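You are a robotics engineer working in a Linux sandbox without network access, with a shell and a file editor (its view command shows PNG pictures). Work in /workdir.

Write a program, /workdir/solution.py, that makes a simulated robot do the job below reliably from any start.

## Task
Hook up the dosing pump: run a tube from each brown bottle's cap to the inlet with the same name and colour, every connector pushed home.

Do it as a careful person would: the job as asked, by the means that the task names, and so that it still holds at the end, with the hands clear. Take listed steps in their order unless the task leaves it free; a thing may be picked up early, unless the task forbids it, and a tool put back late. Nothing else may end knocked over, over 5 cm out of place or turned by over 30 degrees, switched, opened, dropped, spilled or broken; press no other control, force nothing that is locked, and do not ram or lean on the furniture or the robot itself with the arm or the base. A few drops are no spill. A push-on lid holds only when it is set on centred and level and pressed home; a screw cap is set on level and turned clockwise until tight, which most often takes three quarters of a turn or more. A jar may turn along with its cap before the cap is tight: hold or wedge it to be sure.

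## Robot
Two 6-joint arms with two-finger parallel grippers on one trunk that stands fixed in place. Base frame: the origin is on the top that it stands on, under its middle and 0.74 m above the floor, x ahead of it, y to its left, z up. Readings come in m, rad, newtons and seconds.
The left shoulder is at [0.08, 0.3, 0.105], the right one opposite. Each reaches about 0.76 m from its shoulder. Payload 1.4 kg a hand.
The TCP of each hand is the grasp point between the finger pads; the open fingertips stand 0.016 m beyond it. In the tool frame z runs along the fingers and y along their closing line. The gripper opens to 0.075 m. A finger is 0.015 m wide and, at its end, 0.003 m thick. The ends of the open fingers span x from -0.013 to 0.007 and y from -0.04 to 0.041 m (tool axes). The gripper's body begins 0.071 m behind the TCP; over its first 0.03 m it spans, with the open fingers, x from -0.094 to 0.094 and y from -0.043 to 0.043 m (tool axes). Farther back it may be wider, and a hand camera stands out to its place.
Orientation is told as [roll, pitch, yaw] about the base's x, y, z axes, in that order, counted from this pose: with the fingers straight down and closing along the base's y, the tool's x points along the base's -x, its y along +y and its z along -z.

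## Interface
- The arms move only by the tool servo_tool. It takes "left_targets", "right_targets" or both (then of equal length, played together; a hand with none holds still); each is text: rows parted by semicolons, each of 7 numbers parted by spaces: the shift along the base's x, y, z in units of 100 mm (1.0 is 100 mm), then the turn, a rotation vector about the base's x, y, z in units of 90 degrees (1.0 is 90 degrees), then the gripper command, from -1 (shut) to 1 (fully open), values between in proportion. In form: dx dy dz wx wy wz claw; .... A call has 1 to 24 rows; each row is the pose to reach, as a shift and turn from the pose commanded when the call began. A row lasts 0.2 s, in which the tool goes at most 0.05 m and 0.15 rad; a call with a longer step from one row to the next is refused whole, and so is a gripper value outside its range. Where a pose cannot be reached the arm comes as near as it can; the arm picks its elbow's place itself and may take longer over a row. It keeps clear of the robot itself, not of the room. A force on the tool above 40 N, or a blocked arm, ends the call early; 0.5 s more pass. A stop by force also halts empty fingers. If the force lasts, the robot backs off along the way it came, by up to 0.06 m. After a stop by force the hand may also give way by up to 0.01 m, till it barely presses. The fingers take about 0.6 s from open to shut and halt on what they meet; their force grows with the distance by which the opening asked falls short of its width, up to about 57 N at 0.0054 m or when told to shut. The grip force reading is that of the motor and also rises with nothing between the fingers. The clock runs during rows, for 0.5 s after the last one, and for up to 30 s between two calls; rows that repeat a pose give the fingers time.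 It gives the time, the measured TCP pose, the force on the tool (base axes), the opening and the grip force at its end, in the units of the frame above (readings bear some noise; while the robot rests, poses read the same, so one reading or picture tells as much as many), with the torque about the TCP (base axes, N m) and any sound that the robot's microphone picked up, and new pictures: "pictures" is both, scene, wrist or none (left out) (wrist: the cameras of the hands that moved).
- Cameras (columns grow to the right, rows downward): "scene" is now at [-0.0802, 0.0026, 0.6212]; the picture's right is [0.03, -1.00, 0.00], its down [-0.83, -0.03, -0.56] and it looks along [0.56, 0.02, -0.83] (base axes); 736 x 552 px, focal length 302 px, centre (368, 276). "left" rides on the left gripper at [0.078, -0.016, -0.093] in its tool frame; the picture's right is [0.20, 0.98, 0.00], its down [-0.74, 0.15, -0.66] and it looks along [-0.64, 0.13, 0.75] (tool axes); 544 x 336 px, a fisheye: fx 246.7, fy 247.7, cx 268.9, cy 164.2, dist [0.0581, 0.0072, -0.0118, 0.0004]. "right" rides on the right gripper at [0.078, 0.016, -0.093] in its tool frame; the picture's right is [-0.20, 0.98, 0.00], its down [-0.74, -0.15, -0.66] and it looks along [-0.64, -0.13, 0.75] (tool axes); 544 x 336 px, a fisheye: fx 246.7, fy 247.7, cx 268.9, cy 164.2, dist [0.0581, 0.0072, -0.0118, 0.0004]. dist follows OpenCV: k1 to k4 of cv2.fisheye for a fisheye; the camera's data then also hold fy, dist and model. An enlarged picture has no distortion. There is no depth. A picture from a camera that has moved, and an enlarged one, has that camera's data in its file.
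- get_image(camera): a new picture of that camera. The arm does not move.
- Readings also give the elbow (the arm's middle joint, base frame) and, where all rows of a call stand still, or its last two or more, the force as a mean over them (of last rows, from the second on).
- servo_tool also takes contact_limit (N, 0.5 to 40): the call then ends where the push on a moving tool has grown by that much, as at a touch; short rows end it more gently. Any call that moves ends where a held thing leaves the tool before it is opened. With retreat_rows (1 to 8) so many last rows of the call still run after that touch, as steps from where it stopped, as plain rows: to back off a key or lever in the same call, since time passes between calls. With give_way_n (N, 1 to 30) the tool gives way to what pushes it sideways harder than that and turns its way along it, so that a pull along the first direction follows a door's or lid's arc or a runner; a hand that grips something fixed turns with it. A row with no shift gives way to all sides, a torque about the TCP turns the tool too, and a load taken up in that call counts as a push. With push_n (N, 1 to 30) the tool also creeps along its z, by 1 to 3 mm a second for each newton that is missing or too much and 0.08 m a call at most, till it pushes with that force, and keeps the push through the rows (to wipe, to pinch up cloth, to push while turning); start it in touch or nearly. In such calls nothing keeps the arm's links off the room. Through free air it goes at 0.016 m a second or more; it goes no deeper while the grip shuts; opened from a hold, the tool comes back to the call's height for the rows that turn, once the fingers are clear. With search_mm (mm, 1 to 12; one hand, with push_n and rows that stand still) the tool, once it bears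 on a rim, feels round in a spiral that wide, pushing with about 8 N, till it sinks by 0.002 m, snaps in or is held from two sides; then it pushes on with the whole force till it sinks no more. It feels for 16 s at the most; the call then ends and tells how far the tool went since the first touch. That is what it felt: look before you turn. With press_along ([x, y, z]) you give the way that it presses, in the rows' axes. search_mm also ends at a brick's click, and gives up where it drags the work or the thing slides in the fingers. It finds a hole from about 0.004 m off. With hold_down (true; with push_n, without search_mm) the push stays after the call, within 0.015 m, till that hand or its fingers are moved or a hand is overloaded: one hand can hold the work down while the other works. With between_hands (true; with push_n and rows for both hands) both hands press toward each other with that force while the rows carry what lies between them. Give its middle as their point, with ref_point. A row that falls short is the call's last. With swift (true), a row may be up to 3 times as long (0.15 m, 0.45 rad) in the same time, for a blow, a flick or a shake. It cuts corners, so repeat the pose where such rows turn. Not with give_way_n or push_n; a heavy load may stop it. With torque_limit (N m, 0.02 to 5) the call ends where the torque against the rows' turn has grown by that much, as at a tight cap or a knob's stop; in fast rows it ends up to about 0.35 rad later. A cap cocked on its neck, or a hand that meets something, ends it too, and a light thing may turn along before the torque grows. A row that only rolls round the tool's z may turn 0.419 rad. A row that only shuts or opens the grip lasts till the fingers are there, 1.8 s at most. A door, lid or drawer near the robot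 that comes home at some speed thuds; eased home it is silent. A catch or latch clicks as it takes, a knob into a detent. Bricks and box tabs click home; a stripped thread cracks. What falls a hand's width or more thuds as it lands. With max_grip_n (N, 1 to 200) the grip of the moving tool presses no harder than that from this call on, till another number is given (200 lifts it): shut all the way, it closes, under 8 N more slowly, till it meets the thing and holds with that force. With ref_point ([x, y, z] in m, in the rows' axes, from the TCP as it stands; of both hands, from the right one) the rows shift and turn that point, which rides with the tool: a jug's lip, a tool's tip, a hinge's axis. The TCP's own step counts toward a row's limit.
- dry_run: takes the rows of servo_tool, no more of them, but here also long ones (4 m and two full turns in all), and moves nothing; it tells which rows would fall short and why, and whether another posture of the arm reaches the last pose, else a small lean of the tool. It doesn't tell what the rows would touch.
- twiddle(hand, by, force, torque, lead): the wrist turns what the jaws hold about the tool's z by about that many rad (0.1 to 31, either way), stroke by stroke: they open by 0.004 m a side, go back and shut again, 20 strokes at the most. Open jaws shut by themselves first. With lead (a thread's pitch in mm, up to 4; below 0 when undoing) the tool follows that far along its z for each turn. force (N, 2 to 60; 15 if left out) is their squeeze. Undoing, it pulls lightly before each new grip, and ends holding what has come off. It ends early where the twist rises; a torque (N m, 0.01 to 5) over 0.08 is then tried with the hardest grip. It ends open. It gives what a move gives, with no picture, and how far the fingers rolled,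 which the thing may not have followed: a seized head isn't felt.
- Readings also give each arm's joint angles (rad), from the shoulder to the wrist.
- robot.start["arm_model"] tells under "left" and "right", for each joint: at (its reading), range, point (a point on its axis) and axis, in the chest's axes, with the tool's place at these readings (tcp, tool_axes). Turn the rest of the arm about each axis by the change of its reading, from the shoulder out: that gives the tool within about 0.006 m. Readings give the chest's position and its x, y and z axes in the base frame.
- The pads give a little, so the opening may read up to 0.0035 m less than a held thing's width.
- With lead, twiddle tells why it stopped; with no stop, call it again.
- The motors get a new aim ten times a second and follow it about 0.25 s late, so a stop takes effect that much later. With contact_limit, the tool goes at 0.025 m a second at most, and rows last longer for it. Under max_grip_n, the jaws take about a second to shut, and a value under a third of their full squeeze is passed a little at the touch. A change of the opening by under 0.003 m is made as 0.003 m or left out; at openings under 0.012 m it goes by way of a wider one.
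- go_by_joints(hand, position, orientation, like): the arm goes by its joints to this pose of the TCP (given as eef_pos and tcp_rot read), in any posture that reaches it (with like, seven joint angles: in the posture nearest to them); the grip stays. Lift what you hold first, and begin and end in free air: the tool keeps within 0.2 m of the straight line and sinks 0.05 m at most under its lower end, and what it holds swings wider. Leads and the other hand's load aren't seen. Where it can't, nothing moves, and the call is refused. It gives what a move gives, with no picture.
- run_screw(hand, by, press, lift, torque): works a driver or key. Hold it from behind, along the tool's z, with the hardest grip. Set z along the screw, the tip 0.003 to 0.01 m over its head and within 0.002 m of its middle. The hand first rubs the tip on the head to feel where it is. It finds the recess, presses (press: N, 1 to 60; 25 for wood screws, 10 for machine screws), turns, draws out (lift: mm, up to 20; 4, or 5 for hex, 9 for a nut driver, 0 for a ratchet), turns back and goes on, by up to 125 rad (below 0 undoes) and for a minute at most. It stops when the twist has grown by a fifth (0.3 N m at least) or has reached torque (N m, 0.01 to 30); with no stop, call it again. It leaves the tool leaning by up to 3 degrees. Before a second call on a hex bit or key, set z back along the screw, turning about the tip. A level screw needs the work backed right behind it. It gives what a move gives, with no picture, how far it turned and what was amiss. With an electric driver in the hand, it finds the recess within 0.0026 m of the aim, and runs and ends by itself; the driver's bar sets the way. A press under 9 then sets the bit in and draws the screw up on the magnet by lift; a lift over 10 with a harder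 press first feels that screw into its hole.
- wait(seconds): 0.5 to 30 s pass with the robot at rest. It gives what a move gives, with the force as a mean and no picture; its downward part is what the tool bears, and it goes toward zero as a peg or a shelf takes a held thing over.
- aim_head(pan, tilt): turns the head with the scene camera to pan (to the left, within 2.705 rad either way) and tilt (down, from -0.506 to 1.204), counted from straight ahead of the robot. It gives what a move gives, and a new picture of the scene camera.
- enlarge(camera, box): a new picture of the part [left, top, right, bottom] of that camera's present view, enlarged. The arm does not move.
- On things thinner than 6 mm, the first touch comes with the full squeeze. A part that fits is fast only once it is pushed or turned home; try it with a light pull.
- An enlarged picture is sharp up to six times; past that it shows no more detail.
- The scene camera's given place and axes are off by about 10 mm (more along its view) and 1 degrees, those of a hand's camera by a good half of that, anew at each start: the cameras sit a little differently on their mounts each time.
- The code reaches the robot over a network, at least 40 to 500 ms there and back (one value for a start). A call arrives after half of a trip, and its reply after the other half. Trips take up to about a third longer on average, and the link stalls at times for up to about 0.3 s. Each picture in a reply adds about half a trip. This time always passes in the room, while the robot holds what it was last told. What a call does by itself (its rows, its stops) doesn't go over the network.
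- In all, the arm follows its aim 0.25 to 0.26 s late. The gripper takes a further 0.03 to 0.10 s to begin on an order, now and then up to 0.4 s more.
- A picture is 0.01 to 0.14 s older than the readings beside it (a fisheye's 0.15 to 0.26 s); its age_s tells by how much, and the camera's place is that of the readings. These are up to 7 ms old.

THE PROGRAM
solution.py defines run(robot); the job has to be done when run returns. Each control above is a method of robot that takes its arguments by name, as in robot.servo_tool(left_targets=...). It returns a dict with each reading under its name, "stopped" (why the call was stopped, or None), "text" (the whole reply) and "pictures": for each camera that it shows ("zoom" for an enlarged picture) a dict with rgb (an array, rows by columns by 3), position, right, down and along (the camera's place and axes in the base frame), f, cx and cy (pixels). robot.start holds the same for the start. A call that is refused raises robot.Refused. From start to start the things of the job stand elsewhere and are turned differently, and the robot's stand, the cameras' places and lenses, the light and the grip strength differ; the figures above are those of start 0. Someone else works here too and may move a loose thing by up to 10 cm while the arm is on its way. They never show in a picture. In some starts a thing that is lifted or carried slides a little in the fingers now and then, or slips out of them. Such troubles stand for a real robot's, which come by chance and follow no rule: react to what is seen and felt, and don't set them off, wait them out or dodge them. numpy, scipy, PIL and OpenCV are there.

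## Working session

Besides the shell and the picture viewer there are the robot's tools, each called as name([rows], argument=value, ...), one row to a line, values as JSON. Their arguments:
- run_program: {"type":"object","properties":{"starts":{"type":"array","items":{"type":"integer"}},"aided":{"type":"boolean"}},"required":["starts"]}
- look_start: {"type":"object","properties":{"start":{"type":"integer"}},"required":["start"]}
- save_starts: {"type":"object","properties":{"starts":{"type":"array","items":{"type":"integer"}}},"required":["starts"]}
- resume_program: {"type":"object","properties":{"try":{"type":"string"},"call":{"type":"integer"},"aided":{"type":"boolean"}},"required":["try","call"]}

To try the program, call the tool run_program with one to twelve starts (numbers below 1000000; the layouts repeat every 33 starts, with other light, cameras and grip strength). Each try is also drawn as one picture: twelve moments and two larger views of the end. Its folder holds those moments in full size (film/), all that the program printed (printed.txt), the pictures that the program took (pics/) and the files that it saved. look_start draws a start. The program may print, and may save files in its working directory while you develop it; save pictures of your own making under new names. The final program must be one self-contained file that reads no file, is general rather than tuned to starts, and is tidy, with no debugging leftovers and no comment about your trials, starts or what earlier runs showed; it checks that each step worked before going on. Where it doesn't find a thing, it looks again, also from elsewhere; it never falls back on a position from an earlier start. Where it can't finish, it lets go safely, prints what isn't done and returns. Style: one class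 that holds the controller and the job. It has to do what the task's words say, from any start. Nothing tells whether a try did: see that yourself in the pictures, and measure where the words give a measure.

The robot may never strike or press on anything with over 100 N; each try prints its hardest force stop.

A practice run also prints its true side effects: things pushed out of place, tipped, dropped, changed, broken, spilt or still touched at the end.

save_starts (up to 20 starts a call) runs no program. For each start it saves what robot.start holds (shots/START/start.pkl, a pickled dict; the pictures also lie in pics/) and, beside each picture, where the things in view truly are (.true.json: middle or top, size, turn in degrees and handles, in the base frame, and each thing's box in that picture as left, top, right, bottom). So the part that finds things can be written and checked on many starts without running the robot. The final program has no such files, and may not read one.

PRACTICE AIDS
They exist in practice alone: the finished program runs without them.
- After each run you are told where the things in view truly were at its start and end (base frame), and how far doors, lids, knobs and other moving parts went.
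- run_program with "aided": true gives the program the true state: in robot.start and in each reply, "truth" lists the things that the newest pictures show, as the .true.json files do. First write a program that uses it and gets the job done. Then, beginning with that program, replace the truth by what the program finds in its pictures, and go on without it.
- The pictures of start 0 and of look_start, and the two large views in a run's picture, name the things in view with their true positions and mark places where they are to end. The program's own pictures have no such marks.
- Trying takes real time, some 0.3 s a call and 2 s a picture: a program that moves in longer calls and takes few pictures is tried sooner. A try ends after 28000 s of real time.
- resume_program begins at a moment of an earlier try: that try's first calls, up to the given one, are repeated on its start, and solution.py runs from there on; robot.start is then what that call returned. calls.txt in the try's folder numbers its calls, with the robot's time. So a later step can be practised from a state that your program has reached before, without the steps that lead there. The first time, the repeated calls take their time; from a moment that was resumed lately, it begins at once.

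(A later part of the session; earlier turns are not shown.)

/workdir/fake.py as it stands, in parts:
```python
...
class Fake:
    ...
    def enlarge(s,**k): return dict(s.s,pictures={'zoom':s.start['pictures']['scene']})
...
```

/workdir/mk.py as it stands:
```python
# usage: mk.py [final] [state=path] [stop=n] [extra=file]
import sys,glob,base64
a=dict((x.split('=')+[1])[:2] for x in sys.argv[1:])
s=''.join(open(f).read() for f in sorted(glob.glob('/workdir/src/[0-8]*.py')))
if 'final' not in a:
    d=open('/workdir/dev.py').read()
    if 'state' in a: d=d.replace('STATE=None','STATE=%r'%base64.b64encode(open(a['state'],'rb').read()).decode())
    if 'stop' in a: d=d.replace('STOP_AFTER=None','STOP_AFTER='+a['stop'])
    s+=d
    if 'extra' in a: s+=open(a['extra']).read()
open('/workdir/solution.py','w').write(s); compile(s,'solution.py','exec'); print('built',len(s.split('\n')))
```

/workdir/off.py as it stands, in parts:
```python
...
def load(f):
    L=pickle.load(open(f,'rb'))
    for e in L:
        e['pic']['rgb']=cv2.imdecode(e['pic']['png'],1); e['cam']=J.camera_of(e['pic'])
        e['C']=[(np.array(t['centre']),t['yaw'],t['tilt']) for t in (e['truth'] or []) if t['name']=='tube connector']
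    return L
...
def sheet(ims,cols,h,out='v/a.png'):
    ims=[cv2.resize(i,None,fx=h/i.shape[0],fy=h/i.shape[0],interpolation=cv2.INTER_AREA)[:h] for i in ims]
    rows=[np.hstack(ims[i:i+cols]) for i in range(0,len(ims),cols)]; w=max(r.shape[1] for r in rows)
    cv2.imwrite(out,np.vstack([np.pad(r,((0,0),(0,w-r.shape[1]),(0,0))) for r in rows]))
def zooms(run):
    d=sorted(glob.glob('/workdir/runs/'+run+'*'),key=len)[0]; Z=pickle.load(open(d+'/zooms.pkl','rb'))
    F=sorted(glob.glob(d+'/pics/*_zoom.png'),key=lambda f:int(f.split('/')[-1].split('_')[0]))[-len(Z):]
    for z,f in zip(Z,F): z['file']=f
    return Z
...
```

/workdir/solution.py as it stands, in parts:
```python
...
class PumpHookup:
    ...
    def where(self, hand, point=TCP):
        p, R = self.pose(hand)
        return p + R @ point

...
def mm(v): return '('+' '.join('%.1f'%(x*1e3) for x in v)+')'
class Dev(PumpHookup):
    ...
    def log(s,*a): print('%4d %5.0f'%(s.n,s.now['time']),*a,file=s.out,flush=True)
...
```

View /workdir/runs/067_start56/film.png

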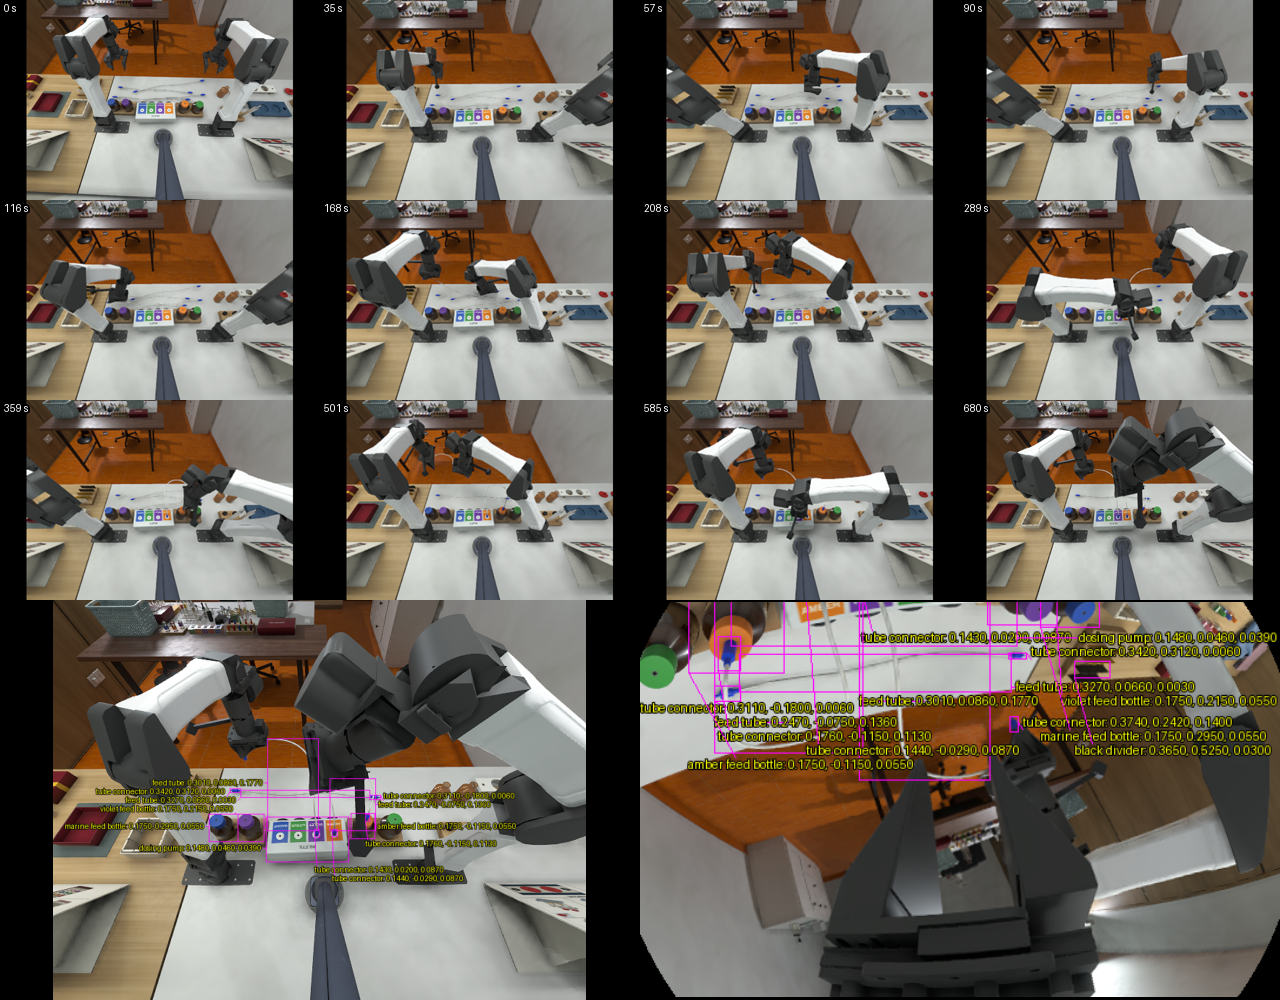

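```bash
cd /workdir && ls runs/067_start56/pics | grep png | sed -n 30,70p | tr '\n' ' '; sed -n 305,335p runs/067_start56/calls.txt | cut -c1-200; cat wm.py; cat xs.py; cat xw.py
```

```text
192_zoom.png 193_zoom.png 200_zoom.png 202_zoom.png 204_zoom.png 206_zoom.png 209_zoom.png 214_zoom.png 253_zoom.png 255_zoom.png 257_zoom.png 259_zoom.png 262_zoom.png 269_zoom.png 297_zoom.png 298_zoom.png 299_zoom.png 300_zoom.png 302_zoom.png 306_zoom.png 308_zoom.png 310_zoom.png 327_zoom.png 330_zoom.png 332_zoom.png 335_zoom.png 353_zoom.png 374_zoom.png 379_zoom.png 401_zoom.png 402_zoom.png 408_zoom.png 410_zoom.png 412_zoom.png 414_zoom.png 417_zoom.png 423_zoom.png 453_zoom.png 482_zoom.png 488_zoom.png 490_zoom.png 305 453.4 s servo_tool
306 457.9 s servo_tool
307 459.0 s servo_tool
308 463.7 s servo_tool
309 465.7 s servo_tool
310 465.9 s enlarge
311 467.9 s servo_tool
312 468.9 s servo_tool
313 472.0 s servo_tool
314 473.3 s servo_tool
315 474.3 s servo_tool
316 476.4 s servo_tool
317 477.5 s servo_tool
318 478.5 s servo_tool
319 479.6 s servo_tool
320 480.7 s servo_tool
321 481.7 s servo_tool
322 483.0 s servo_tool
323 484.7 s servo_tool
324 486.3 s servo_tool
325 487.9 s servo_tool
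326 489.4 s servo_tool
327 491.0 s servo_tool
328 492.3 s servo_tool
329 493.5 s servo_tool
330 493.7 s enlarge
331 496.0 s servo_tool
332 500.5 s servo_tool
333 502.6 s servo_tool
334 502.8 s enlarge
335 504.7 s servo_tool
# wm.py run cols n1 n2 ...: montage of watch pictures
import sys,glob
from PIL import Image,ImageDraw
d='runs/'+sys.argv[1]; cols=int(sys.argv[2]); fs=sorted(glob.glob(d+'/w_*.jpg'))
if len(sys.argv)>3:
    want=set()
    for a in sys.argv[3:]:
        p=a.split('-'); want|=set(range(int(p[0]),int(p[-1])+1))
    fs=[f for f in fs if int(f[-8:-4]) in want]
w=1500//cols; ims=[Image.open(f) for f in fs]; h=int(w*ims[0].size[1]/ims[0].size[0])
M=Image.new('RGB',(w*cols,h*((len(ims)+cols-1)//cols)))
for i,(f,im) in enumerate(zip(fs,ims)):
    im=im.resize((w,h)); ImageDraw.Draw(im).text((3,3),f[-8:-4],fill='yellow'); M.paste(im,(i%cols*w,i//cols*h))
M.save('v/a.png'); print(len(ims))

_ph=Dev.push_home
def ph(s,hand,R):
    r=_ph(s,hand,R)
    q=s.joints(hand); aim=q+s.yielding(hand,q,s.held[hand]['tip'],-s.force(hand))
    def look():
        z=s.robot.enlarge(camera='scene',box=[250,250,400,360])
        s.log('  true',[(t['centre'],t['tilt'],t['foot_top_z']) for t in z['truth'] if 'connector' in t['name'] and abs(t['centre'][1]-0.072)<0.01 and t['centre'][0]<0.2],[(t['centre'],t['tilt']) for t in z['truth'] if 'pump' in t['name']])
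    for seq in ((-3,-5,0,6,12,0),(-4,-6,-7,0,6,12,16,0),(-5,-7,-8,-9,0,6,12,16,0),(-5,-8,-9,-10,-11,0,6,12,16,0)):
        for f in seq: aim=s.press(hand,aim,R,f); look()
    raise KeyboardInterrupt
Dev.push_home=ph

# watch: a head picture after every travelling move
_call=Dev.call
def watching(s,control,**k):
    r=_call(s,control,**k)
    w=[x.name for x in traceback.extract_stack()]
    if control=='servo_tool' and not {'press','settle','swing','bear_down','insert'}&set(w):
        z=s.robot.enlarge(camera='scene',box=[190,150,550,420])
        P=[(t['centre'],t['yaw']) for t in z.get('truth') or [] if 'pump' in t['name']]
        s.log('  watch',P,mm(s.where('left')),mm(s.where('right')),s.force('left'),s.force('right'))
        cv2.imwrite('w_%04d.jpg'%s.n,np.asarray(z['pictures']['zoom']['rgb'])[...,::-1])
    return r
Dev.call=watching
_play=PumpHookup.play
def play_short(s,paths,**k):
    if max(map(len,paths.values()))>2:
        for i in range(max(map(len,paths.values()))-1):
            st=_play(s,{h:[p[min(i,len(p)-1)],p[min(i+1,len(p)-1)]] for h,p in paths.items()},**k)
            if st: return st
        return None
    return _play(s,paths,**k)
PumpHookup.play=play_short
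```

View /workdir/runs/067_start56/film/09_501s.png

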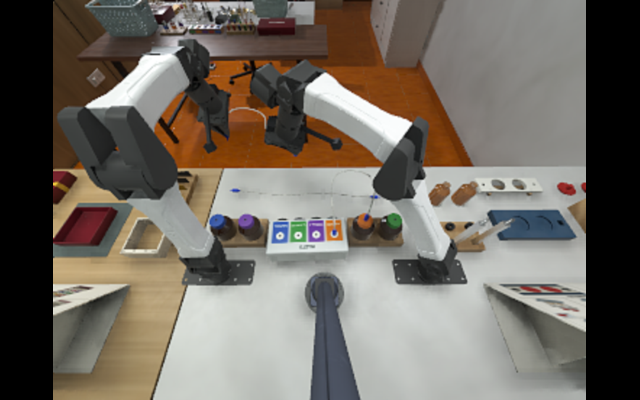

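```bash
cd /workdir && cat > xv.py <<'E'

_call=Dev.call
def watching(s,control,**k):
    r=_call(s,control,**k)
    if control=='servo_tool':
        z=s.robot.enlarge(camera='scene',box=[260,130,540,340])
        C=[mm(t['centre']) for t in z.get('truth') or [] if 'connector' in t['name']]
        s.log('  watch',C,mm(s.where('right')))
        cv2.imwrite('w_%04d.jpg'%s.n,np.asarray(z['pictures']['zoom']['rgb'])[...,::-1])
        z=s.robot.get_image(camera='right')
        cv2.imwrite('h_%04d.jpg'%s.n,np.asarray(z['pictures']['right']['rgb'])[...,::-1])
    return r
Dev.call=watching
E
python3 mk.py state=runs/067_start56/state_307.pkl stop=10 extra=xv.py; grep -n "STOP_AFTER=" solution.py
```

```text
built 1512
1376:STOP_AFTER=10
```

resume_program(try="067_start56", call=307, aided=true)

```text
start 56: the program ran to its end; ended at 555 s after 139 calls; force stops 0; side effects: feed tube a on the floor; feed tube b on the floor; feed tube a is still touched; feed tube b is still touched; feed tube is still touched; picture: runs/068_start56/film.png
truly, at the start (base frame, m): feed tube middle [0.263, -0.021, 0.003]; tube connector middle [0.296, -0.266, 0.006], turned 6.0 degrees; tube connector middle [0.224, 0.223, 0.006], turned -175.0 degrees; feed tube middle [0.369, -0.038, 0.003]; tube connector middle [0.418, -0.28, 0.006], turned 11.0 degrees; tube connector middle [0.307, 0.2, 0.006], turned -161.0 degrees; feed tube middle [0.327, 0.065, 0.003]; tube connector middle [0.311, -0.181, 0.006], turned -4.0 degrees; tube connector middle [0.342, 0.312, 0.006], turned 177.0 degrees; feed tube middle [0.258, 0.086, 0.004]; tube connector middle [0.256, -0.161, 0.006], turned 0.0 degrees; tube connector middle [0.262, 0.333, 0.006], turned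 -178.0 degrees; catch bottle middle [0.3, -0.383, 0.046], turned 90.0 degrees; catch bottle middle [0.3, -0.467, 0.046], turned 90.0 degrees; marine feed bottle middle [0.175, 0.295, 0.055], turned 90.0 degrees; violet feed bottle middle [0.175, 0.215, 0.055], turned 90.0 degrees
truly, at the end (base frame, m): feed tube middle [0.453, 0.231, 0.174]; tube connector middle [0.376, 0.088, 0.151], turned 17.0 degrees; tube connector middle [0.459, 0.312, 0.036], turned -69.0 degrees; feed tube middle [0.47, 0.457, -0.735]; tube connector middle [0.646, 0.496, -0.734], turned 94.0 degrees; feed tube middle [0.327, 0.066, 0.003]; tube connector middle [0.311, -0.18, 0.006], turned -5.0 degrees; tube connector middle [0.342, 0.312, 0.006], turned 176.0 degrees; feed tube middle [0.247, -0.076, 0.139]; tube connector middle [0.176, -0.115, 0.113], turned -67.0 degrees; tube connector middle [0.144, -0.029, 0.086], turned -61.0 degrees; black divider middle [0.395, 0.525, 0.03], turned 90.0 degrees; black divider middle [0.365, 0.525, 0.03], turned 90.0 degrees; yellow divider middle [0.335, 0.525, 0.03], turned 90.0 degrees; divider rack middle [0.335, 0.525, 0.011], turned 90.0 degrees; yellow divider middle [0.305, 0.525, 0.03], turned 90.0 degrees
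stopped early
```

```bash
cd /workdir && grep watch runs/068_start56/log.txt | cut -c1-230 | head -26; python3 wm.py 068_start56 4 308 309 311 312 316 317 321 326 329 331 332 333
```

```text
 308   464   watch ['(446.0 -216.0 159.0)', '(378.0 17.0 149.0)', '(452.0 -238.0 6.0)', '(367.0 60.0 82.0)', '(311.0 -180.0 6.0)', '(342.0 312.0 6.0)', '(176.0 -115.0 113.0)', '(144.0 -29.0 86.0)'] (442.9 -218.5 169.6)
 309   466   watch ['(472.0 -211.0 49.0)', '(378.0 17.0 149.0)', '(452.0 -239.0 6.0)', '(366.0 60.0 82.0)', '(311.0 -180.0 6.0)', '(342.0 312.0 6.0)', '(176.0 -115.0 113.0)', '(144.0 -29.0 86.0)'] (468.6 -213.3 59.4)
 311   469   watch ['(447.0 -217.0 26.0)', '(378.0 17.0 149.0)', '(452.0 -239.0 6.0)', '(366.0 59.0 82.0)', '(311.0 -180.0 6.0)', '(342.0 312.0 6.0)', '(176.0 -115.0 113.0)', '(144.0 -29.0 86.0)'] (444.2 -217.1 37.0)
 312   471   watch ['(449.0 -216.0 35.0)', '(378.0 17.0 149.0)', '(452.0 -239.0 6.0)', '(366.0 58.0 81.0)', '(311.0 -180.0 6.0)', '(342.0 312.0 6.0)', '(176.0 -115.0 113.0)', '(144.0 -29.0 86.0)'] (445.4 -216.9 46.2)
 313   474   watch ['(453.0 -215.0 16.0)', '(378.0 17.0 149.0)', '(452.0 -239.0 6.0)', '(366.0 58.0 81.0)', '(311.0 -180.0 6.0)', '(342.0 312.0 6.0)', '(176.0 -115.0 113.0)', '(144.0 -29.0 86.0)'] (449.5 -215.1 26.1)
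 314   476   watch ['(453.0 -214.0 16.0)', '(378.0 17.0 149.0)', '(452.0 -239.0 6.0)', '(366.0 57.0 81.0)', '(311.0 -180.0 6.0)', '(342.0 312.0 6.0)', '(176.0 -115.0 113.0)', '(144.0 -29.0 86.0)'] (449.8 -215.0 25.8)
 315   478   watch ['(447.0 -216.0 18.0)', '(378.0 17.0 149.0)', '(454.0 -242.0 6.0)', '(366.0 57.0 81.0)', '(311.0 -180.0 6.0)', '(342.0 312.0 6.0)', '(176.0 -115.0 113.0)', '(144.0 -29.0 86.0)'] (443.8 -216.2 28.8)
 316   480   watch ['(485.0 -213.0 12.0)', '(378.0 17.0 149.0)', '(456.0 -248.0 6.0)', '(366.0 58.0 81.0)', '(311.0 -180.0 6.0)', '(342.0 312.0 6.0)', '(176.0 -115.0 113.0)', '(144.0 -29.0 86.0)'] (481.6 -214.0 22.7)
 317   482   watch ['(471.0 -216.0 12.0)', '(378.0 17.0 149.0)', '(456.0 -248.0 6.0)', '(366.0 58.0 81.0)', '(311.0 -180.0 6.0)', '(342.0 312.0 6.0)', '(176.0 -115.0 113.0)', '(144.0 -29.0 86.0)'] (467.2 -216.6 23.0)
 318   483   watch ['(465.0 -217.0 8.0)', '(378.0 17.0 149.0)', '(456.0 -248.0 6.0)', '(367.0 57.0 81.0)', '(311.0 -180.0 6.0)', '(342.0 312.0 6.0)', '(176.0 -115.0 113.0)', '(144.0 -29.0 86.0)'] (462.1 -217.1 19.1)
 319   485   watch ['(461.0 -217.0 9.0)', '(378.0 17.0 149.0)', '(456.0 -248.0 6.0)', '(367.0 57.0 80.0)', '(311.0 -180.0 6.0)', '(342.0 312.0 6.0)', '(176.0 -115.0 113.0)', '(144.0 -29.0 86.0)'] (457.9 -217.2 20.1)
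 320   486   watch ['(461.0 -216.0 10.0)', '(378.0 17.0 149.0)', '(456.0 -248.0 6.0)', '(367.0 57.0 80.0)', '(311.0 -180.0 6.0)', '(342.0 312.0 6.0)', '(176.0 -115.0 113.0)', '(144.0 -29.0 86.0)'] (457.6 -216.2 20.7)
 321   488   watch ['(461.0 -216.0 11.0)', '(378.0 17.0 149.0)', '(456.0 -248.0 6.0)', '(367.0 57.0 80.0)', '(311.0 -180.0 6.0)', '(342.0 312.0 6.0)', '(176.0 -115.0 113.0)', '(144.0 -29.0 86.0)'] (457.1 -215.7 21.0)
 322   490   watch ['(461.0 -215.0 11.0)', '(378.0 17.0 149.0)', '(456.0 -248.0 6.0)', '(367.0 57.0 80.0)', '(311.0 -180.0 6.0)', '(342.0 312.0 6.0)', '(176.0 -115.0 113.0)', '(144.0 -29.0 86.0)'] (457.1 -215.7 21.0)
 323   492   watch ['(461.0 -215.0 11.0)', '(378.0 17.0 148.0)', '(456.0 -248.0 6.0)', '(367.0 57.0 80.0)', '(311.0 -180.0 6.0)', '(342.0 312.0 6.0)', '(176.0 -115.0 113.0)', '(144.0 -29.0 86.0)'] (456.5 -215.5 21.8)
 324   494   watch ['(460.0 -215.0 12.0)', '(378.0 17.0 148.0)', '(456.0 -249.0 6.0)', '(367.0 57.0 80.0)', '(311.0 -180.0 6.0)', '(342.0 312.0 6.0)', '(176.0 -115.0 113.0)', '(144.0 -29.0 86.0)'] (455.8 -215.5 22.6)
 325   495   watch ['(460.0 -215.0 12.0)', '(378.0 17.0 148.0)', '(456.0 -249.0 6.0)', '(367.0 57.0 80.0)', '(311.0 -180.0 6.0)', '(342.0 312.0 6.0)', '(176.0 -115.0 113.0)', '(144.0 -29.0 86.0)'] (455.0 -215.1 22.4)
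 326   498   watch ['(456.0 -216.0 10.0)', '(378.0 17.0 148.0)', '(456.0 -249.0 6.0)', '(367.0 56.0 80.0)', '(311.0 -180.0 6.0)', '(342.0 312.0 6.0)', '(176.0 -115.0 113.0)', '(144.0 -29.0 86.0)'] (447.7 -216.0 21.5)
 327   500   watch ['(452.0 -216.0 9.0)', '(377.0 17.0 148.0)', '(456.0 -249.0 6.0)', '(367.0 56.0 80.0)', '(311.0 -180.0 6.0)', '(342.0 312.0 6.0)', '(176.0 -115.0 113.0)', '(144.0 -29.0 86.0)'] (442.0 -216.1 21.4)
 328   502   watch ['(452.0 -216.0 9.0)', '(377.0 17.0 148.0)', '(456.0 -249.0 6.0)', '(367.0 56.0 79.0)', '(311.0 -180.0 6.0)', '(342.0 312.0 6.0)', '(176.0 -115.0 113.0)', '(144.0 -29.0 86.0)'] (441.9 -216.1 21.4)
 329   503   watch ['(455.0 -214.0 35.0)', '(377.0 17.0 148.0)', '(456.0 -249.0 6.0)', '(367.0 56.0 79.0)', '(311.0 -180.0 6.0)', '(342.0 312.0 6.0)', '(176.0 -115.0 113.0)', '(144.0 -29.0 86.0)'] (446.1 -215.7 48.1)
 331   506   watch ['(454.0 -214.0 153.0)', '(377.0 17.0 148.0)', '(456.0 -249.0 6.0)', '(367.0 56.0 79.0)', '(311.0 -180.0 6.0)', '(342.0 312.0 6.0)', '(176.0 -115.0 113.0)', '(144.0 -29.0 86.0)'] (446.0 -215.5 166.3)
 332   511   watch ['(376.0 88.0 151.0)', '(454.0 309.0 158.0)', '(524.0 350.0 -734.0)', '(646.0 496.0 -734.0)', '(311.0 -180.0 6.0)', '(342.0 312.0 6.0)', '(176.0 -115.0 113.0)', '(144.0 -29.0 86.0)'] (375.2 74.1 166.8)
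 333   514   watch ['(376.0 88.0 151.0)', '(471.0 311.0 49.0)', '(524.0 350.0 -734.0)', '(646.0 496.0 -734.0)', '(311.0 -180.0 6.0)', '(342.0 312.0 6.0)', '(176.0 -115.0 113.0)', '(144.0 -29.0 86.0)'] (375.1 74.4 166.9)
 335   516   watch ['(376.0 88.0 151.0)', '(446.0 311.0 27.0)', '(524.0 350.0 -734.0)', '(646.0 496.0 -734.0)', '(311.0 -180.0 6.0)', '(342.0 312.0 6.0)', '(176.0 -115.0 113.0)', '(144.0 -29.0 86.0)'] (375.1 74.5 167.0)
 336   518   watch ['(376.0 88.0 151.0)', '(448.0 311.0 36.0)', '(524.0 350.0 -734.0)', '(646.0 496.0 -734.0)', '(311.0 -180.0 6.0)', '(342.0 312.0 6.0)', '(176.0 -115.0 113.0)', '(144.0 -29.0 86.0)'] (375.1 74.6 167.0)
12
```

View /workdir/v/a.png

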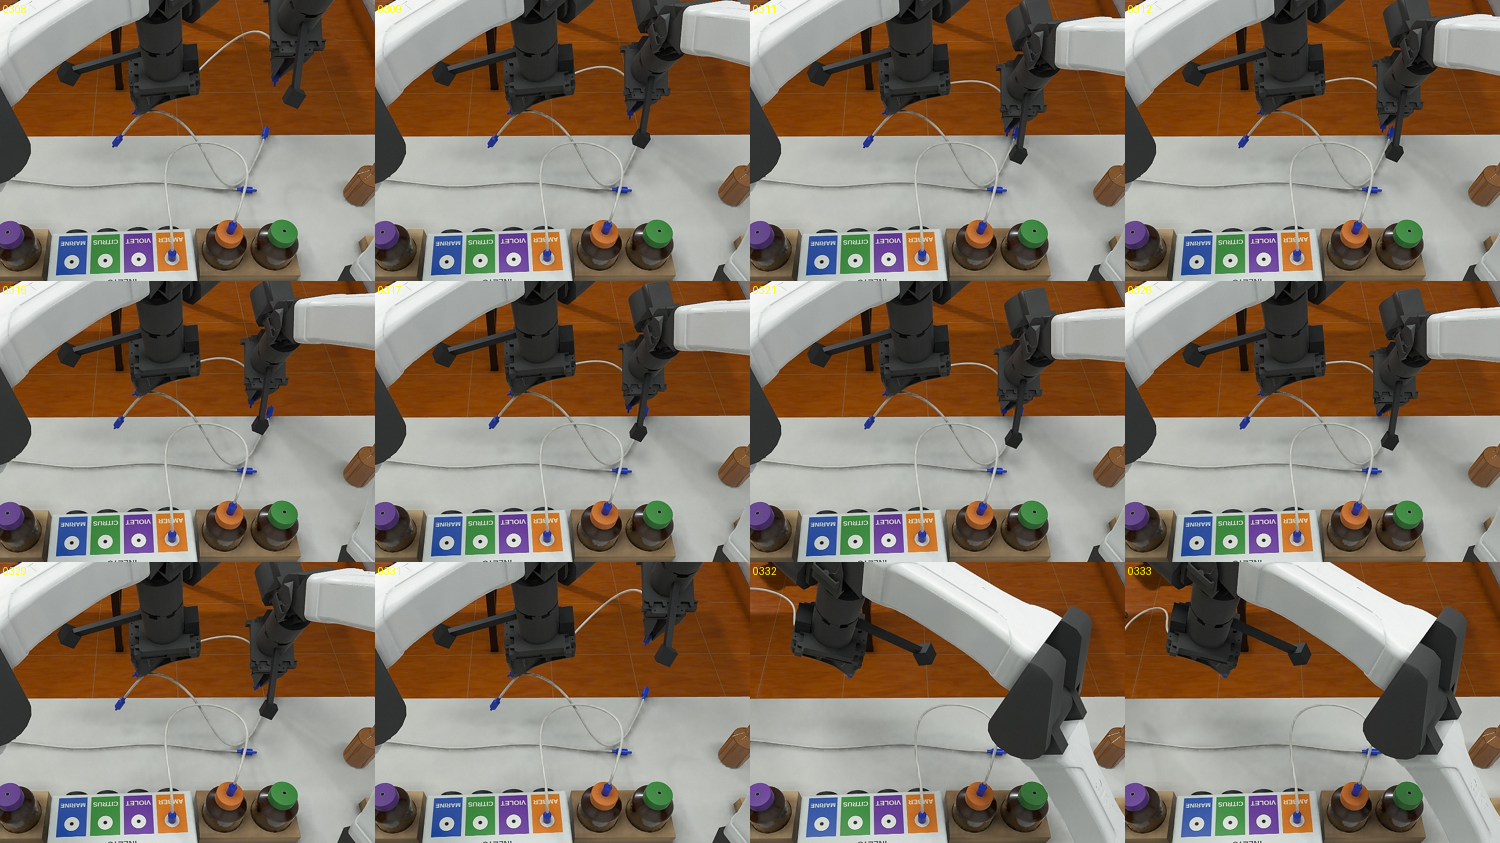

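```bash
cd /workdir && cat src/5_survey.py; cat pk.py; python3 pk.py 067_start56 285,290,292,294,296
```

```text
    # ---------------------------------------------------------------- surveying

    @staticmethod
    def hue_gap(a, b):
        return abs((a["hue"] - b["hue"] + np.pi) % (2 * np.pi) - np.pi)

    def find_sockets(self):
        """Finds the four caps and the four inlets, and pairs them by their colours."""
        for pan, tilt in ((0.0, 1.0), (0.1, 1.1), (-0.1, 0.9), (0.0, 1.2)):
            self.head = self.camera_of(self.call("aim_head", pan=pan, tilt=tilt)["pictures"]["scene"])
            seen = []
            for cam in map(self.head_view, (0.24, -0.2)):
                seen += [dict(s, place=self.on_level(cam, s["pixel"], SOCKET_HEIGHT[s["kind"]]), plugged=False, tried=[])
                         for s in self.sockets_in(cam, 0.09)]
            found = {"cap": [], "inlet": []}
            for socket in sorted(seen, key=lambda s: -s["score"]):
                same = found[socket["kind"]]
                if len(same) < 4 and all(np.linalg.norm(socket["place"] - s["place"]) > 0.02 for s in same):
                    same.append(socket)
            caps, inlets = (sorted(found[kind], key=lambda s: -s["place"][1]) for kind in ("cap", "inlet"))
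            if len(caps) + len(inlets) < 8 or np.ptp([s["place"][0] for s in caps + inlets]) > 0.06:
                continue
            gaps = np.array([[self.hue_gap(cap, inlet) for inlet in inlets] for cap in caps])
            match = linear_sum_assignment(gaps)
            if gaps[match].max() < 0.35:
                self.sockets = caps + inlets
                self.pairs = [(caps[i], inlets[k]) for i, k in zip(*match)]
                for cap, inlet in self.pairs:
                    cap["mate"], inlet["mate"] = inlet, cap
                return
        raise RuntimeError("the caps and the inlets were not all found")

    def follow_pump(self):
        """Keeps up with the pump, which stands loose: moves the inlets as one body to where the head sees them."""
        inlets = [s for s in self.sockets if s["kind"] == "inlet"]
        cam = self.head_view(np.mean([s["place"][1] for s in inlets]))
        spots = [(s["place"], self.spot(cam, s, s["place"], 0.12)) for s in inlets]
        spots = np.array([[complex(*place[:2]) for place in pair] for pair in spots if pair[1] is not None])
        for count in range(len(spots), 1, -1):
            for chosen in combinations(spots, count):
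                old, new = np.transpose(chosen)
                turn = np.exp(1j * np.angle(np.vdot(old - old.mean(), new - new.mean())))
                if np.abs(turn * (old - old.mean()) + new.mean() - new).max() < 0.003:
                    for inlet in inlets:
                        place = turn * (complex(*inlet["place"][:2]) - old.mean()) + new.mean()
                        inlet["place"] = np.array([place.real, place.imag, inlet["place"][2]])
                    return self.map_bench()
        return self.map_bench()

    def map_bench(self):
        """Sets up what the hands keep clear of, as (middle, direction, half sizes, rounding, top)."""
        caps, inlets = (np.array([s["place"] * FLAT for s in self.sockets if s["kind"] == kind])
                        for kind in ("cap", "inlet"))
        self.row, self.middle, _ = caps.mean(0)
        across = self.unit(inlets[0] - inlets[-1])
        front = np.cross(across, UP)
        self.obstacles = [(inlets.mean(0) + 0.007 * front, across, (0.108, 0.05), 0.0, 0.079),
                          (inlets.mean(0) + 0.04 * front, across, (0.098, 0.035), 0.0, 0.062)]
        for rack, outer, side in ((caps[:2], caps[0], 1), (caps[2:], caps[3], -1)):
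            self.obstacles.append((rack.mean(0), LEFT, (0.087, RACK_HALF_DEPTH), 0.0, 0.03))
            self.obstacles.append((outer + side * 0.447 * LEFT, LEFT, (0.3, 0.5), 0.0, 0.1))
        for cap in caps:
            self.obstacles += [(cap, LEFT, (0.0, 0.0), 0.032, 0.075), (cap, LEFT, (0.0, 0.0), 0.02, 0.104)]
        self.obstacles += [(s["place"], LEFT, (0.0, 0.0), BARREL_RADIUS, s["place"][2] + 0.03)
                           for s in self.sockets if s["plugged"]]

    def survey(self, sides=(1, -1)):
        """Notes where connectors lie on these sides; returns those that lie where none lay before."""
        seen, kept = [], self.lying
        ys = [self.middle + 0.22 * side - 0.03 for side in sides]
        for cam in map(self.head_view, ys):
            plugs = self.project(cam, np.array([s["place"] + 0.005 * UP for s in self.sockets]))
            for connector in self.lying_connectors(cam, BARREL_RADIUS, 0.0005):
                pixel = self.project(cam, connector["middle"])
                if (connector["fit"] > 0.4 and np.linalg.norm(plugs - pixel, axis=1).min() > 0.035 * cam["f"]
                        and self.nearest(seen, connector["middle"])[1] > 0.008):
                    seen.append(connector)
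        moved = [c for c in seen if self.nearest(kept, c["middle"])[1] > 0.008 and c["fit"] > 0.5]
        self.lying = seen + [c for c in kept if min(abs(c["middle"][1] - y) for y in ys) > 0.24
                             and self.nearest(seen, c["middle"])[1] > 0.008]
        return moved

    def search(self):
        """Looks with the hands' cameras for connectors that the bottles and the pump hide from the head."""
        for hand in HANDS:
            for aside in (0.34, 0.22, 0.1):
                place = np.array([self.row + 0.16, self.middle + aside * SIDE[hand], TRAVEL_HEIGHT])
                self.travel(hand, self.upright(hand, place, SIDE[hand] * LEFT))
                cam = self.hand_view(hand, place * FLAT - [0.06, 0.07 * SIDE[hand], 0.0], 0.13)
                for connector in self.lying_connectors(cam, BARREL_RADIUS + self.bias[hand][2], 0.003):
                    middle = connector["middle"] - self.bias[hand]
                    if connector["fit"] > 0.6 and middle[2] < 0.02 and self.nearest(self.lying, middle)[1] > 0.025:
                        self.lying.append(dict(connector, middle=middle * FLAT + BARREL_RADIUS * UP))
        self.park(HANDS)

    def open_sockets(self):
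        """The sockets whose holes the head sees."""
        holes = [self.on_level(cam, s["pixel"], SOCKET_HEIGHT[s["kind"]])
                 for cam in map(self.head_view, (0.24, -0.2)) for s in self.sockets_in(cam, 0.09) if s["score"] > 0.5]
        return [s for s in self.sockets if any(np.linalg.norm(hole - s["place"]) < 0.02 for hole in holes)]

    @staticmethod
    def nearest(connectors, place):
        """The connector nearest to a place in plan, and how far off it is."""
        gaps = [np.linalg.norm((c["middle"] - place)[:2]) for c in connectors]
        return (connectors[int(np.argmin(gaps))], min(gaps)) if gaps else (None, np.inf)

    @staticmethod
    def room_at(place, connectors):
        """How far a place is, in plan, from these connectors and from the tubes that run on behind them."""
        gaps = [np.linalg.norm((c["middle"] + np.clip((place - c["middle"]) @ c["axis"], back, front) * c["axis"]
                                - place)[:2]) - radius
                for c in connectors for back, front, radius in ((-0.008, 0.012, BARREL_RADIUS), (-0.26, 0.0, 0.002))]
        return min(gaps, default=1.0)

    def calibrate_lens(self, hand):
        for ahead, aside in ((0.16, 0.15), (0.18, 0.12), (0.14, 0.2), (0.17, 0.08), (0.19, 0.18)):
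            place = np.array([self.row + ahead, self.middle + aside * SIDE[hand], 0.07])
            self.go({hand: [self.upright(hand, place + z * UP, SIDE[hand] * LEFT) for z in (0.05, 0.0)]}, rest=1)
            cam = self.hand_view(hand, self.where(hand, FINGER_CORNER), 0.056)
            shift = self.lens_shift(cam, *self.pose(hand), self.now[hand + "_width"])
            if shift is not None:
                self.lens[hand] = shift
                return
        raise RuntimeError(f"the {hand} hand's camera does not show its fingertips")

    def sight(self, hand, socket, guess, span):
        """The hole of a socket and its axis, as this hand sees them near the guess."""
        cam = self.hand_view(hand, guess, span)
        place = self.spot(cam, socket, guess, span)
        hole = place is not None and self.fit_socket(cam, socket, place)
        return hole if hole and abs(hole[0][2] - guess[2]) < 0.4 * span and hole[1][2] > 0.98 else None

    def calibrate_reach(self, hand):
        """Ties this hand's readings to the head's map: the bottles by its own camera, the bench by touch."""
        caps = [s for s in self.sockets if s["kind"] == "cap" and (s["place"][1] - self.middle) * SIDE[hand] > 0]
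        gap = np.mean([s["place"] for s in caps], 0)
        self.opening[hand] = 0.0
        for offset in ((0.04, 0.0, 0.055), (0.03, 0.015, 0.07), (0.06, -0.015, 0.05)):
            self.go({hand: [self.upright(hand, gap + [0.12, 0.0, 0.05], -AHEAD),
                            self.upright(hand, gap + offset, -AHEAD)]}, rest=1)
            holes = [self.sight(hand, s, s["place"], 0.055) for s in caps]
            if all(holes):
                break
        else:
            raise RuntimeError(f"the {hand} hand does not see its bottles")
        self.bias[hand] = np.mean([hole[0] for hole in holes], 0) - gap
        spots = [gap * FLAT + [x, y, 0.0] for x in np.arange(0.14, 0.2, 0.011) for y in (0.0, -0.02, 0.02)]
        spots.sort(key=lambda spot: -min(self.room_at(spot, self.lying), 0.02))
        spots = spots[0], next(s for s in spots if abs(s[0] - spots[0][0]) > 0.01)
        self.go({hand: [self.upright(hand, spots[0] + self.bias[hand] + 0.14 * UP, -AHEAD)]})
        heights = []
        for spot in spots:
            self.go({hand: [self.upright(hand, spot + self.bias[hand] + 0.04 * UP, -AHEAD)]})
            if self.shift(hand, -0.045 * UP, pace=0.25, contact_limit=3):
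                heights.append(self.where(hand, FINGER_APEX)[2])
            self.shift(hand, 0.025 * UP)
        if not heights:
            raise RuntimeError(f"the {hand} hand does not feel the bench")
        self.bias[hand][2] = min(heights)

    def find_edge(self, hand):
        """Feels how far ahead of the bottles the bench ends."""
        for ahead in (0.31, 0.35, 0.39):
            place = np.array([self.row + ahead, self.middle + 0.26 * SIDE[hand], 0.0]) + self.bias[hand]
            self.go({hand: [self.reach(hand, place + 0.035 * UP, EDGE_AXES, FINGER_CORNER)]})
            if not self.bear_down(hand, place - 0.012 * UP, EDGE_AXES, FINGER_CORNER):
                if self.feel_edge(hand, FINGER_CORNER, place[2] - 0.015, 18) is None:
                    break
                x, _, z = self.where(hand, FINGER_CORNER) - self.bias[hand]
                self.edge[hand] = x + 0.45 * z - self.row
                self.shift(hand, np.array([0.025, 0.0, 0.03]))
                return
        raise RuntimeError(f"the {hand} hand does not find the bench's edge")

# pk.py run n,n,... : pick pictures with fits
from off import *
import sys
ims=[]
r=sys.argv[1]; Z=zooms(r)
for z in Z:
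    if str(z['n']) not in sys.argv[2].split(','): continue
    cam=zcam(z); im=bgr(cam)
    if z['caller']==['inspect']:
        cam=J.in_tool_frame(cam,*z['pose']); f=J.held_connector(cam)
        if f: draw(im,cam,f['middle'],f['axis'])
    else:
        for c in J.lying_connectors(cam,0.014,0.005):
            draw(im,cam,c['middle'],c['axis']); p,R=z['pose']; print(z['n'],(c['middle']*1e3).round(1),c['axis'].round(2),round(c['fit'],2),'tool',(R.T@(c['middle']-p)*1e3).round(1))
    cv2.putText(im,'%d %s'%(z['n'],z['h']),(5,30),0,1,(0,0,255),2); ims.append(im)
sheet(ims,4,360)Traceback (most recent call last):
  File "/workdir/pk.py", line 14, in <module>
    draw(im,cam,c['middle'],c['axis']); p,R=z['pose']; print(z['n'],(c['middle']*1e3).round(1),c['axis'].round(2),round(c['fit'],2),'tool',(R.T@(c['middle']-p)*1e3).round(1))
                                        ^^^
TypeError: cannot unpack non-iterable NoneType object
```

```bash
cd /workdir && python3 - <<'E'
import pickle
Z=pickle.load(open('runs/067_start56/zooms.pkl','rb'))
print([(z['n'],z['h'],z['caller']) for z in Z if 255<z['n']<312])
E
cat off.py
```

```text
[(258, 'scene', ['follow_pump']), (259, 'scene', ['open_sockets']), (260, 'scene', ['open_sockets']), (261, 'scene', ['survey']), (262, 'scene', ['survey']), (266, 'right', ['pick']), (268, 'right', ['pick']), (270, 'right', ['pick']), (285, 'scene', ['survey']), (288, 'left', ['pick']), (290, 'left', ['pick']), (293, 'left', ['pick']), (310, 'right', ['inspect'])]
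import pickle,glob,cv2,numpy as np,time
np.set_printoptions(precision=4,suppress=True,linewidth=170)
G={}
exec(''.join(open(f).read() for f in sorted(glob.glob('/workdir/src/[0-8]*.py'))),G); globals().update(G)
J=PumpHookup.__new__(PumpHookup)
def load(f):
    L=pickle.load(open(f,'rb'))
    for e in L:
        e['pic']['rgb']=cv2.imdecode(e['pic']['png'],1); e['cam']=J.camera_of(e['pic'])
        e['C']=[(np.array(t['centre']),t['yaw'],t['tilt']) for t in (e['truth'] or []) if t['name']=='tube connector']
    return L
def draw(im,cam,c,a,col=(0,0,255)):
    u=J.unit(np.cross(a,c-cam['place'])); ring=J.circle(24)[:,:2]@np.array([u,np.cross(a,u)])
    for part in CONNECTOR:
        P=J.project(cam,np.concatenate([c+s*a+r*ring for s,r in part])); P=P[ConvexHull(P).vertices]
        cv2.polylines(im,[(P*16).round().astype(np.int32)],True,col,1,cv2.LINE_AA,4)
def bgr(cam): return cam['rgb'][...,::-1].astype(np.uint8).copy()
def sheet(ims,cols,h,out='v/a.png'):
    ims=[cv2.resize(i,None,fx=h/i.shape[0],fy=h/i.shape[0],interpolation=cv2.INTER_AREA)[:h] for i in ims]
    rows=[np.hstack(ims[i:i+cols]) for i in range(0,len(ims),cols)]; w=max(r.shape[1] for r in rows)
    cv2.imwrite(out,np.vstack([np.pad(r,((0,0),(0,w-r.shape[1]),(0,0))) for r in rows]))
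def zooms(run):
    d=sorted(glob.glob('/workdir/runs/'+run+'*'),key=len)[0]; Z=pickle.load(open(d+'/zooms.pkl','rb'))
    F=sorted(glob.glob(d+'/pics/*_zoom.png'),key=lambda f:int(f.split('/')[-1].split('_')[0]))[-len(Z):]
    for z,f in zip(Z,F): z['file']=f
    return Z
def zcam(z,lens=True):
    pic=dict(z['pic'],rgb=cv2.imread(z['file'])[...,::-1])
    return J.camera_of(pic,z['pose'][1]@z['lens'] if z['pose'] and lens else 0.0)
```

```bash
cd /workdir && python3 - <<'E'
from off import *
Z=zooms('067_start56')
ims=[cv2.imread(z['file']) for z in Z if z['n'] in (262,285,288,290,293)]
print([i.shape for i in ims])
sheet(ims,3,480)
E
cat src/3_see.py | sed -n 1,130p
```

```text
[(552, 736, 3), (552, 736, 3), (544, 544, 3), (544, 544, 3), (544, 544, 3)]
    # ---------------------------------------------------------------- pictures

    @staticmethod
    def camera_of(picture, shift=0.0):
        return {"rgb": np.asarray(picture["rgb"], np.float32), "place": np.array(picture["position"]) + shift,
                "axes": np.array([picture["right"], picture["down"], picture["along"]]),
                "f": picture["f"], "centre": np.array([picture["cx"], picture["cy"]]) - 0.5}

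    @staticmethod
    def in_tool_frame(cam, p, R):
        return dict(cam, place=R.T @ (cam["place"] - p), axes=cam["axes"] @ R)

    def zoom(self, name, cam, pixel, half):
        """An enlarged picture about a pixel, kept within the camera's view."""
        size = np.array(cam["rgb"].shape[1::-1])
        half = np.minimum(half, size / 2)
        pixel = np.clip(pixel, half, size - half)
        box = [int(x) for x in np.r_[pixel - half, pixel + half]]
        return self.call("enlarge", camera=name, box=box)["pictures"]["zoom"]

    def head_view(self, y):
        """The head's view of the bench about this y."""
        centre = np.array([0.29, y, 0.03])
        half = 0.27 * self.head["f"] / np.linalg.norm(centre - self.head["place"])
        return self.camera_of(self.zoom("scene", self.head, self.project(self.head, centre), [half, 0.75 * half]))

    def hand_view(self, hand, place, span):
        """The hand camera's view of what lies within `span` of a place."""
        p, R = self.pose(hand)
        mount = self.mount[hand]
        d = mount["axes"] @ (R.T @ (place - p) - mount["place"] - self.lens[hand])
        aside = np.hypot(d[0], d[1]) + 1e-9
        angle = np.arctan2(aside, d[2])
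        pixel = mount["centre"] + mount["f"] * angle * (1 + 0.06 * angle**2) * d[:2] / aside
        half = max(45.0, mount["f"] * np.arctan(span / np.linalg.norm(d)))
        return self.camera_of(self.zoom(hand, mount, pixel, [half, half]), R @ self.lens[hand])

    @staticmethod
    def project(cam, points):
        d = (points - cam["place"]) @ cam["axes"].T
        return cam["centre"] + cam["f"] * d[..., :2] / d[..., 2:]

    @staticmethod
    def rays(cam, pixels):
        d = (pixels - cam["centre"]) / cam["f"]
        return d @ cam["axes"][:2] + cam["axes"][2]

    def on_level(self, cam, pixels, height):
        ray = self.rays(cam, pixels)
        return cam["place"] + ray * (height - cam["place"][2]) / ray[..., 2:]

    @staticmethod
    def sample(image, pixels):
        where = [pixels[..., 1], pixels[..., 0]]
        if image.ndim == 2:
            return ndimage.map_coordinates(image, where, order=1, mode="nearest")
        return np.stack([ndimage.map_coordinates(image[..., k], where, order=1, mode="nearest")
                         for k in range(image.shape[2])], -1)

    @staticmethod
    def chroma(rgb):
        """Hue and saturation as one complex number."""
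        r, g, b = np.moveaxis(rgb, -1, 0)
        return (r - (g + b) / 2 + 0.866j * (g - b)) / (rgb.max(-1) + 10)

    @staticmethod
    def circle(count):
        angle = np.arange(count) * 2 * np.pi / count
        return np.c_[np.cos(angle), np.sin(angle), 0 * angle]

    def sharpen(self, rgb, points, normals):
        """Moves points along their normals to where the colour changes most steeply."""
        steps = np.linspace(-3, 3, 13)
        for _ in range(2):
            profile = self.sample(rgb, points[:, None] + steps[:, None] * normals[:, None])
            change = (np.diff(profile, axis=1) ** 2).sum(-1) + 1e-9
            points = points + normals * ((change @ (steps[1:] + steps[:-1]) / 2) / change.sum(1))[:, None]
        return points

    # ---------------------------------------------------------------- seeing connectors

    def blue_blobs(self, cam, least, shadows):
        """The outlines of the connector-blue patches; next to shadows only the blueness tells the edge."""
        rgb = cv2.GaussianBlur(cam["rgb"], (0, 0), 0.8)
        rgb = rgb / self.cast(rgb)
        blue = rgb[..., 2] - rgb[..., :2].max(-1)
        mask = ((blue > 0.3 * (rgb[..., 2] + 20)) & (rgb[..., 0] < rgb[..., 1] + 0.25 * blue + 4)).astype(np.uint8)
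        mask = cv2.morphologyEx(mask, cv2.MORPH_CLOSE, np.ones((3, 3), np.uint8))
        blobs = []
        for contour in cv2.findContours(mask, cv2.RETR_EXTERNAL, cv2.CHAIN_APPROX_NONE)[0]:
            if cv2.contourArea(contour) < least:
                continue
            points = contour[:, 0].astype(float)
            along = np.roll(points, -3, 0) - np.roll(points, 3, 0)
            normals = np.c_[-along[:, 1], along[:, 0]] / (np.linalg.norm(along, axis=1)[:, None] + 1e-9)
            inside = ((points > 1) & (points < np.array(mask.shape[::-1]) - 2)).all(1)
            every = max(1, len(points) // 400)
            edge = self.sharpen(blue[..., None] if shadows else rgb, points[inside][::every], normals[inside][::every])
            beyond = self.sample(rgb, edge + 4 * normals[inside][::every])
            blobs.append({"edge": edge, "clean": beyond[:, 2] - beyond[:, 1] < 0.15 * (beyond[:, 2] + 20),
                          "moments": cv2.moments(contour), "cut": not inside.all()})
        return blobs

    def cast(self, rgb):
        """The colour cast, from the bright and nearly grey parts."""
        pixels = rgb[::4, ::4].reshape(-1, 3)
        grey = pixels[(np.abs(self.chroma(pixels)) < 0.25) & (pixels.min(1) > 90) & (pixels.max(1) < 252)]
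        if len(grey) < 100:
            return np.ones(3, np.float32)
        colour = np.median(grey, 0)
        return colour / colour.mean()

    def outline_gap(self, cam, middle, axis, pixels):
        """How far (m) each pixel lies outside the silhouette of a connector in this pose."""
        u = self.unit(np.cross(axis, middle - cam["place"]))
        ring = self.circle(24)[:, :2] @ np.array([u, np.cross(axis, u)])
        gaps = []
        for part in CONNECTOR:
            points = np.concatenate([middle + s * axis + r * ring for s, r in part])
            sides = ConvexHull(self.project(cam, points)).equations
            gaps.append((pixels @ sides[:, :2].T + sides[:, 2]).max(1))
        return np.min(gaps, 0) * np.linalg.norm(middle - cam["place"]) / cam["f"]

    def fit_connector(self, cam, edge, middle, axis, prior, grains):
        """Fits a connector to edge pixels, from coarse to fine; returns its pose and the gaps."""
        for grain in grains:
            u = self.unit(np.cross(axis, middle - cam["place"]))
            across = np.array([u, np.cross(axis, u)])

            def pose(x):
```

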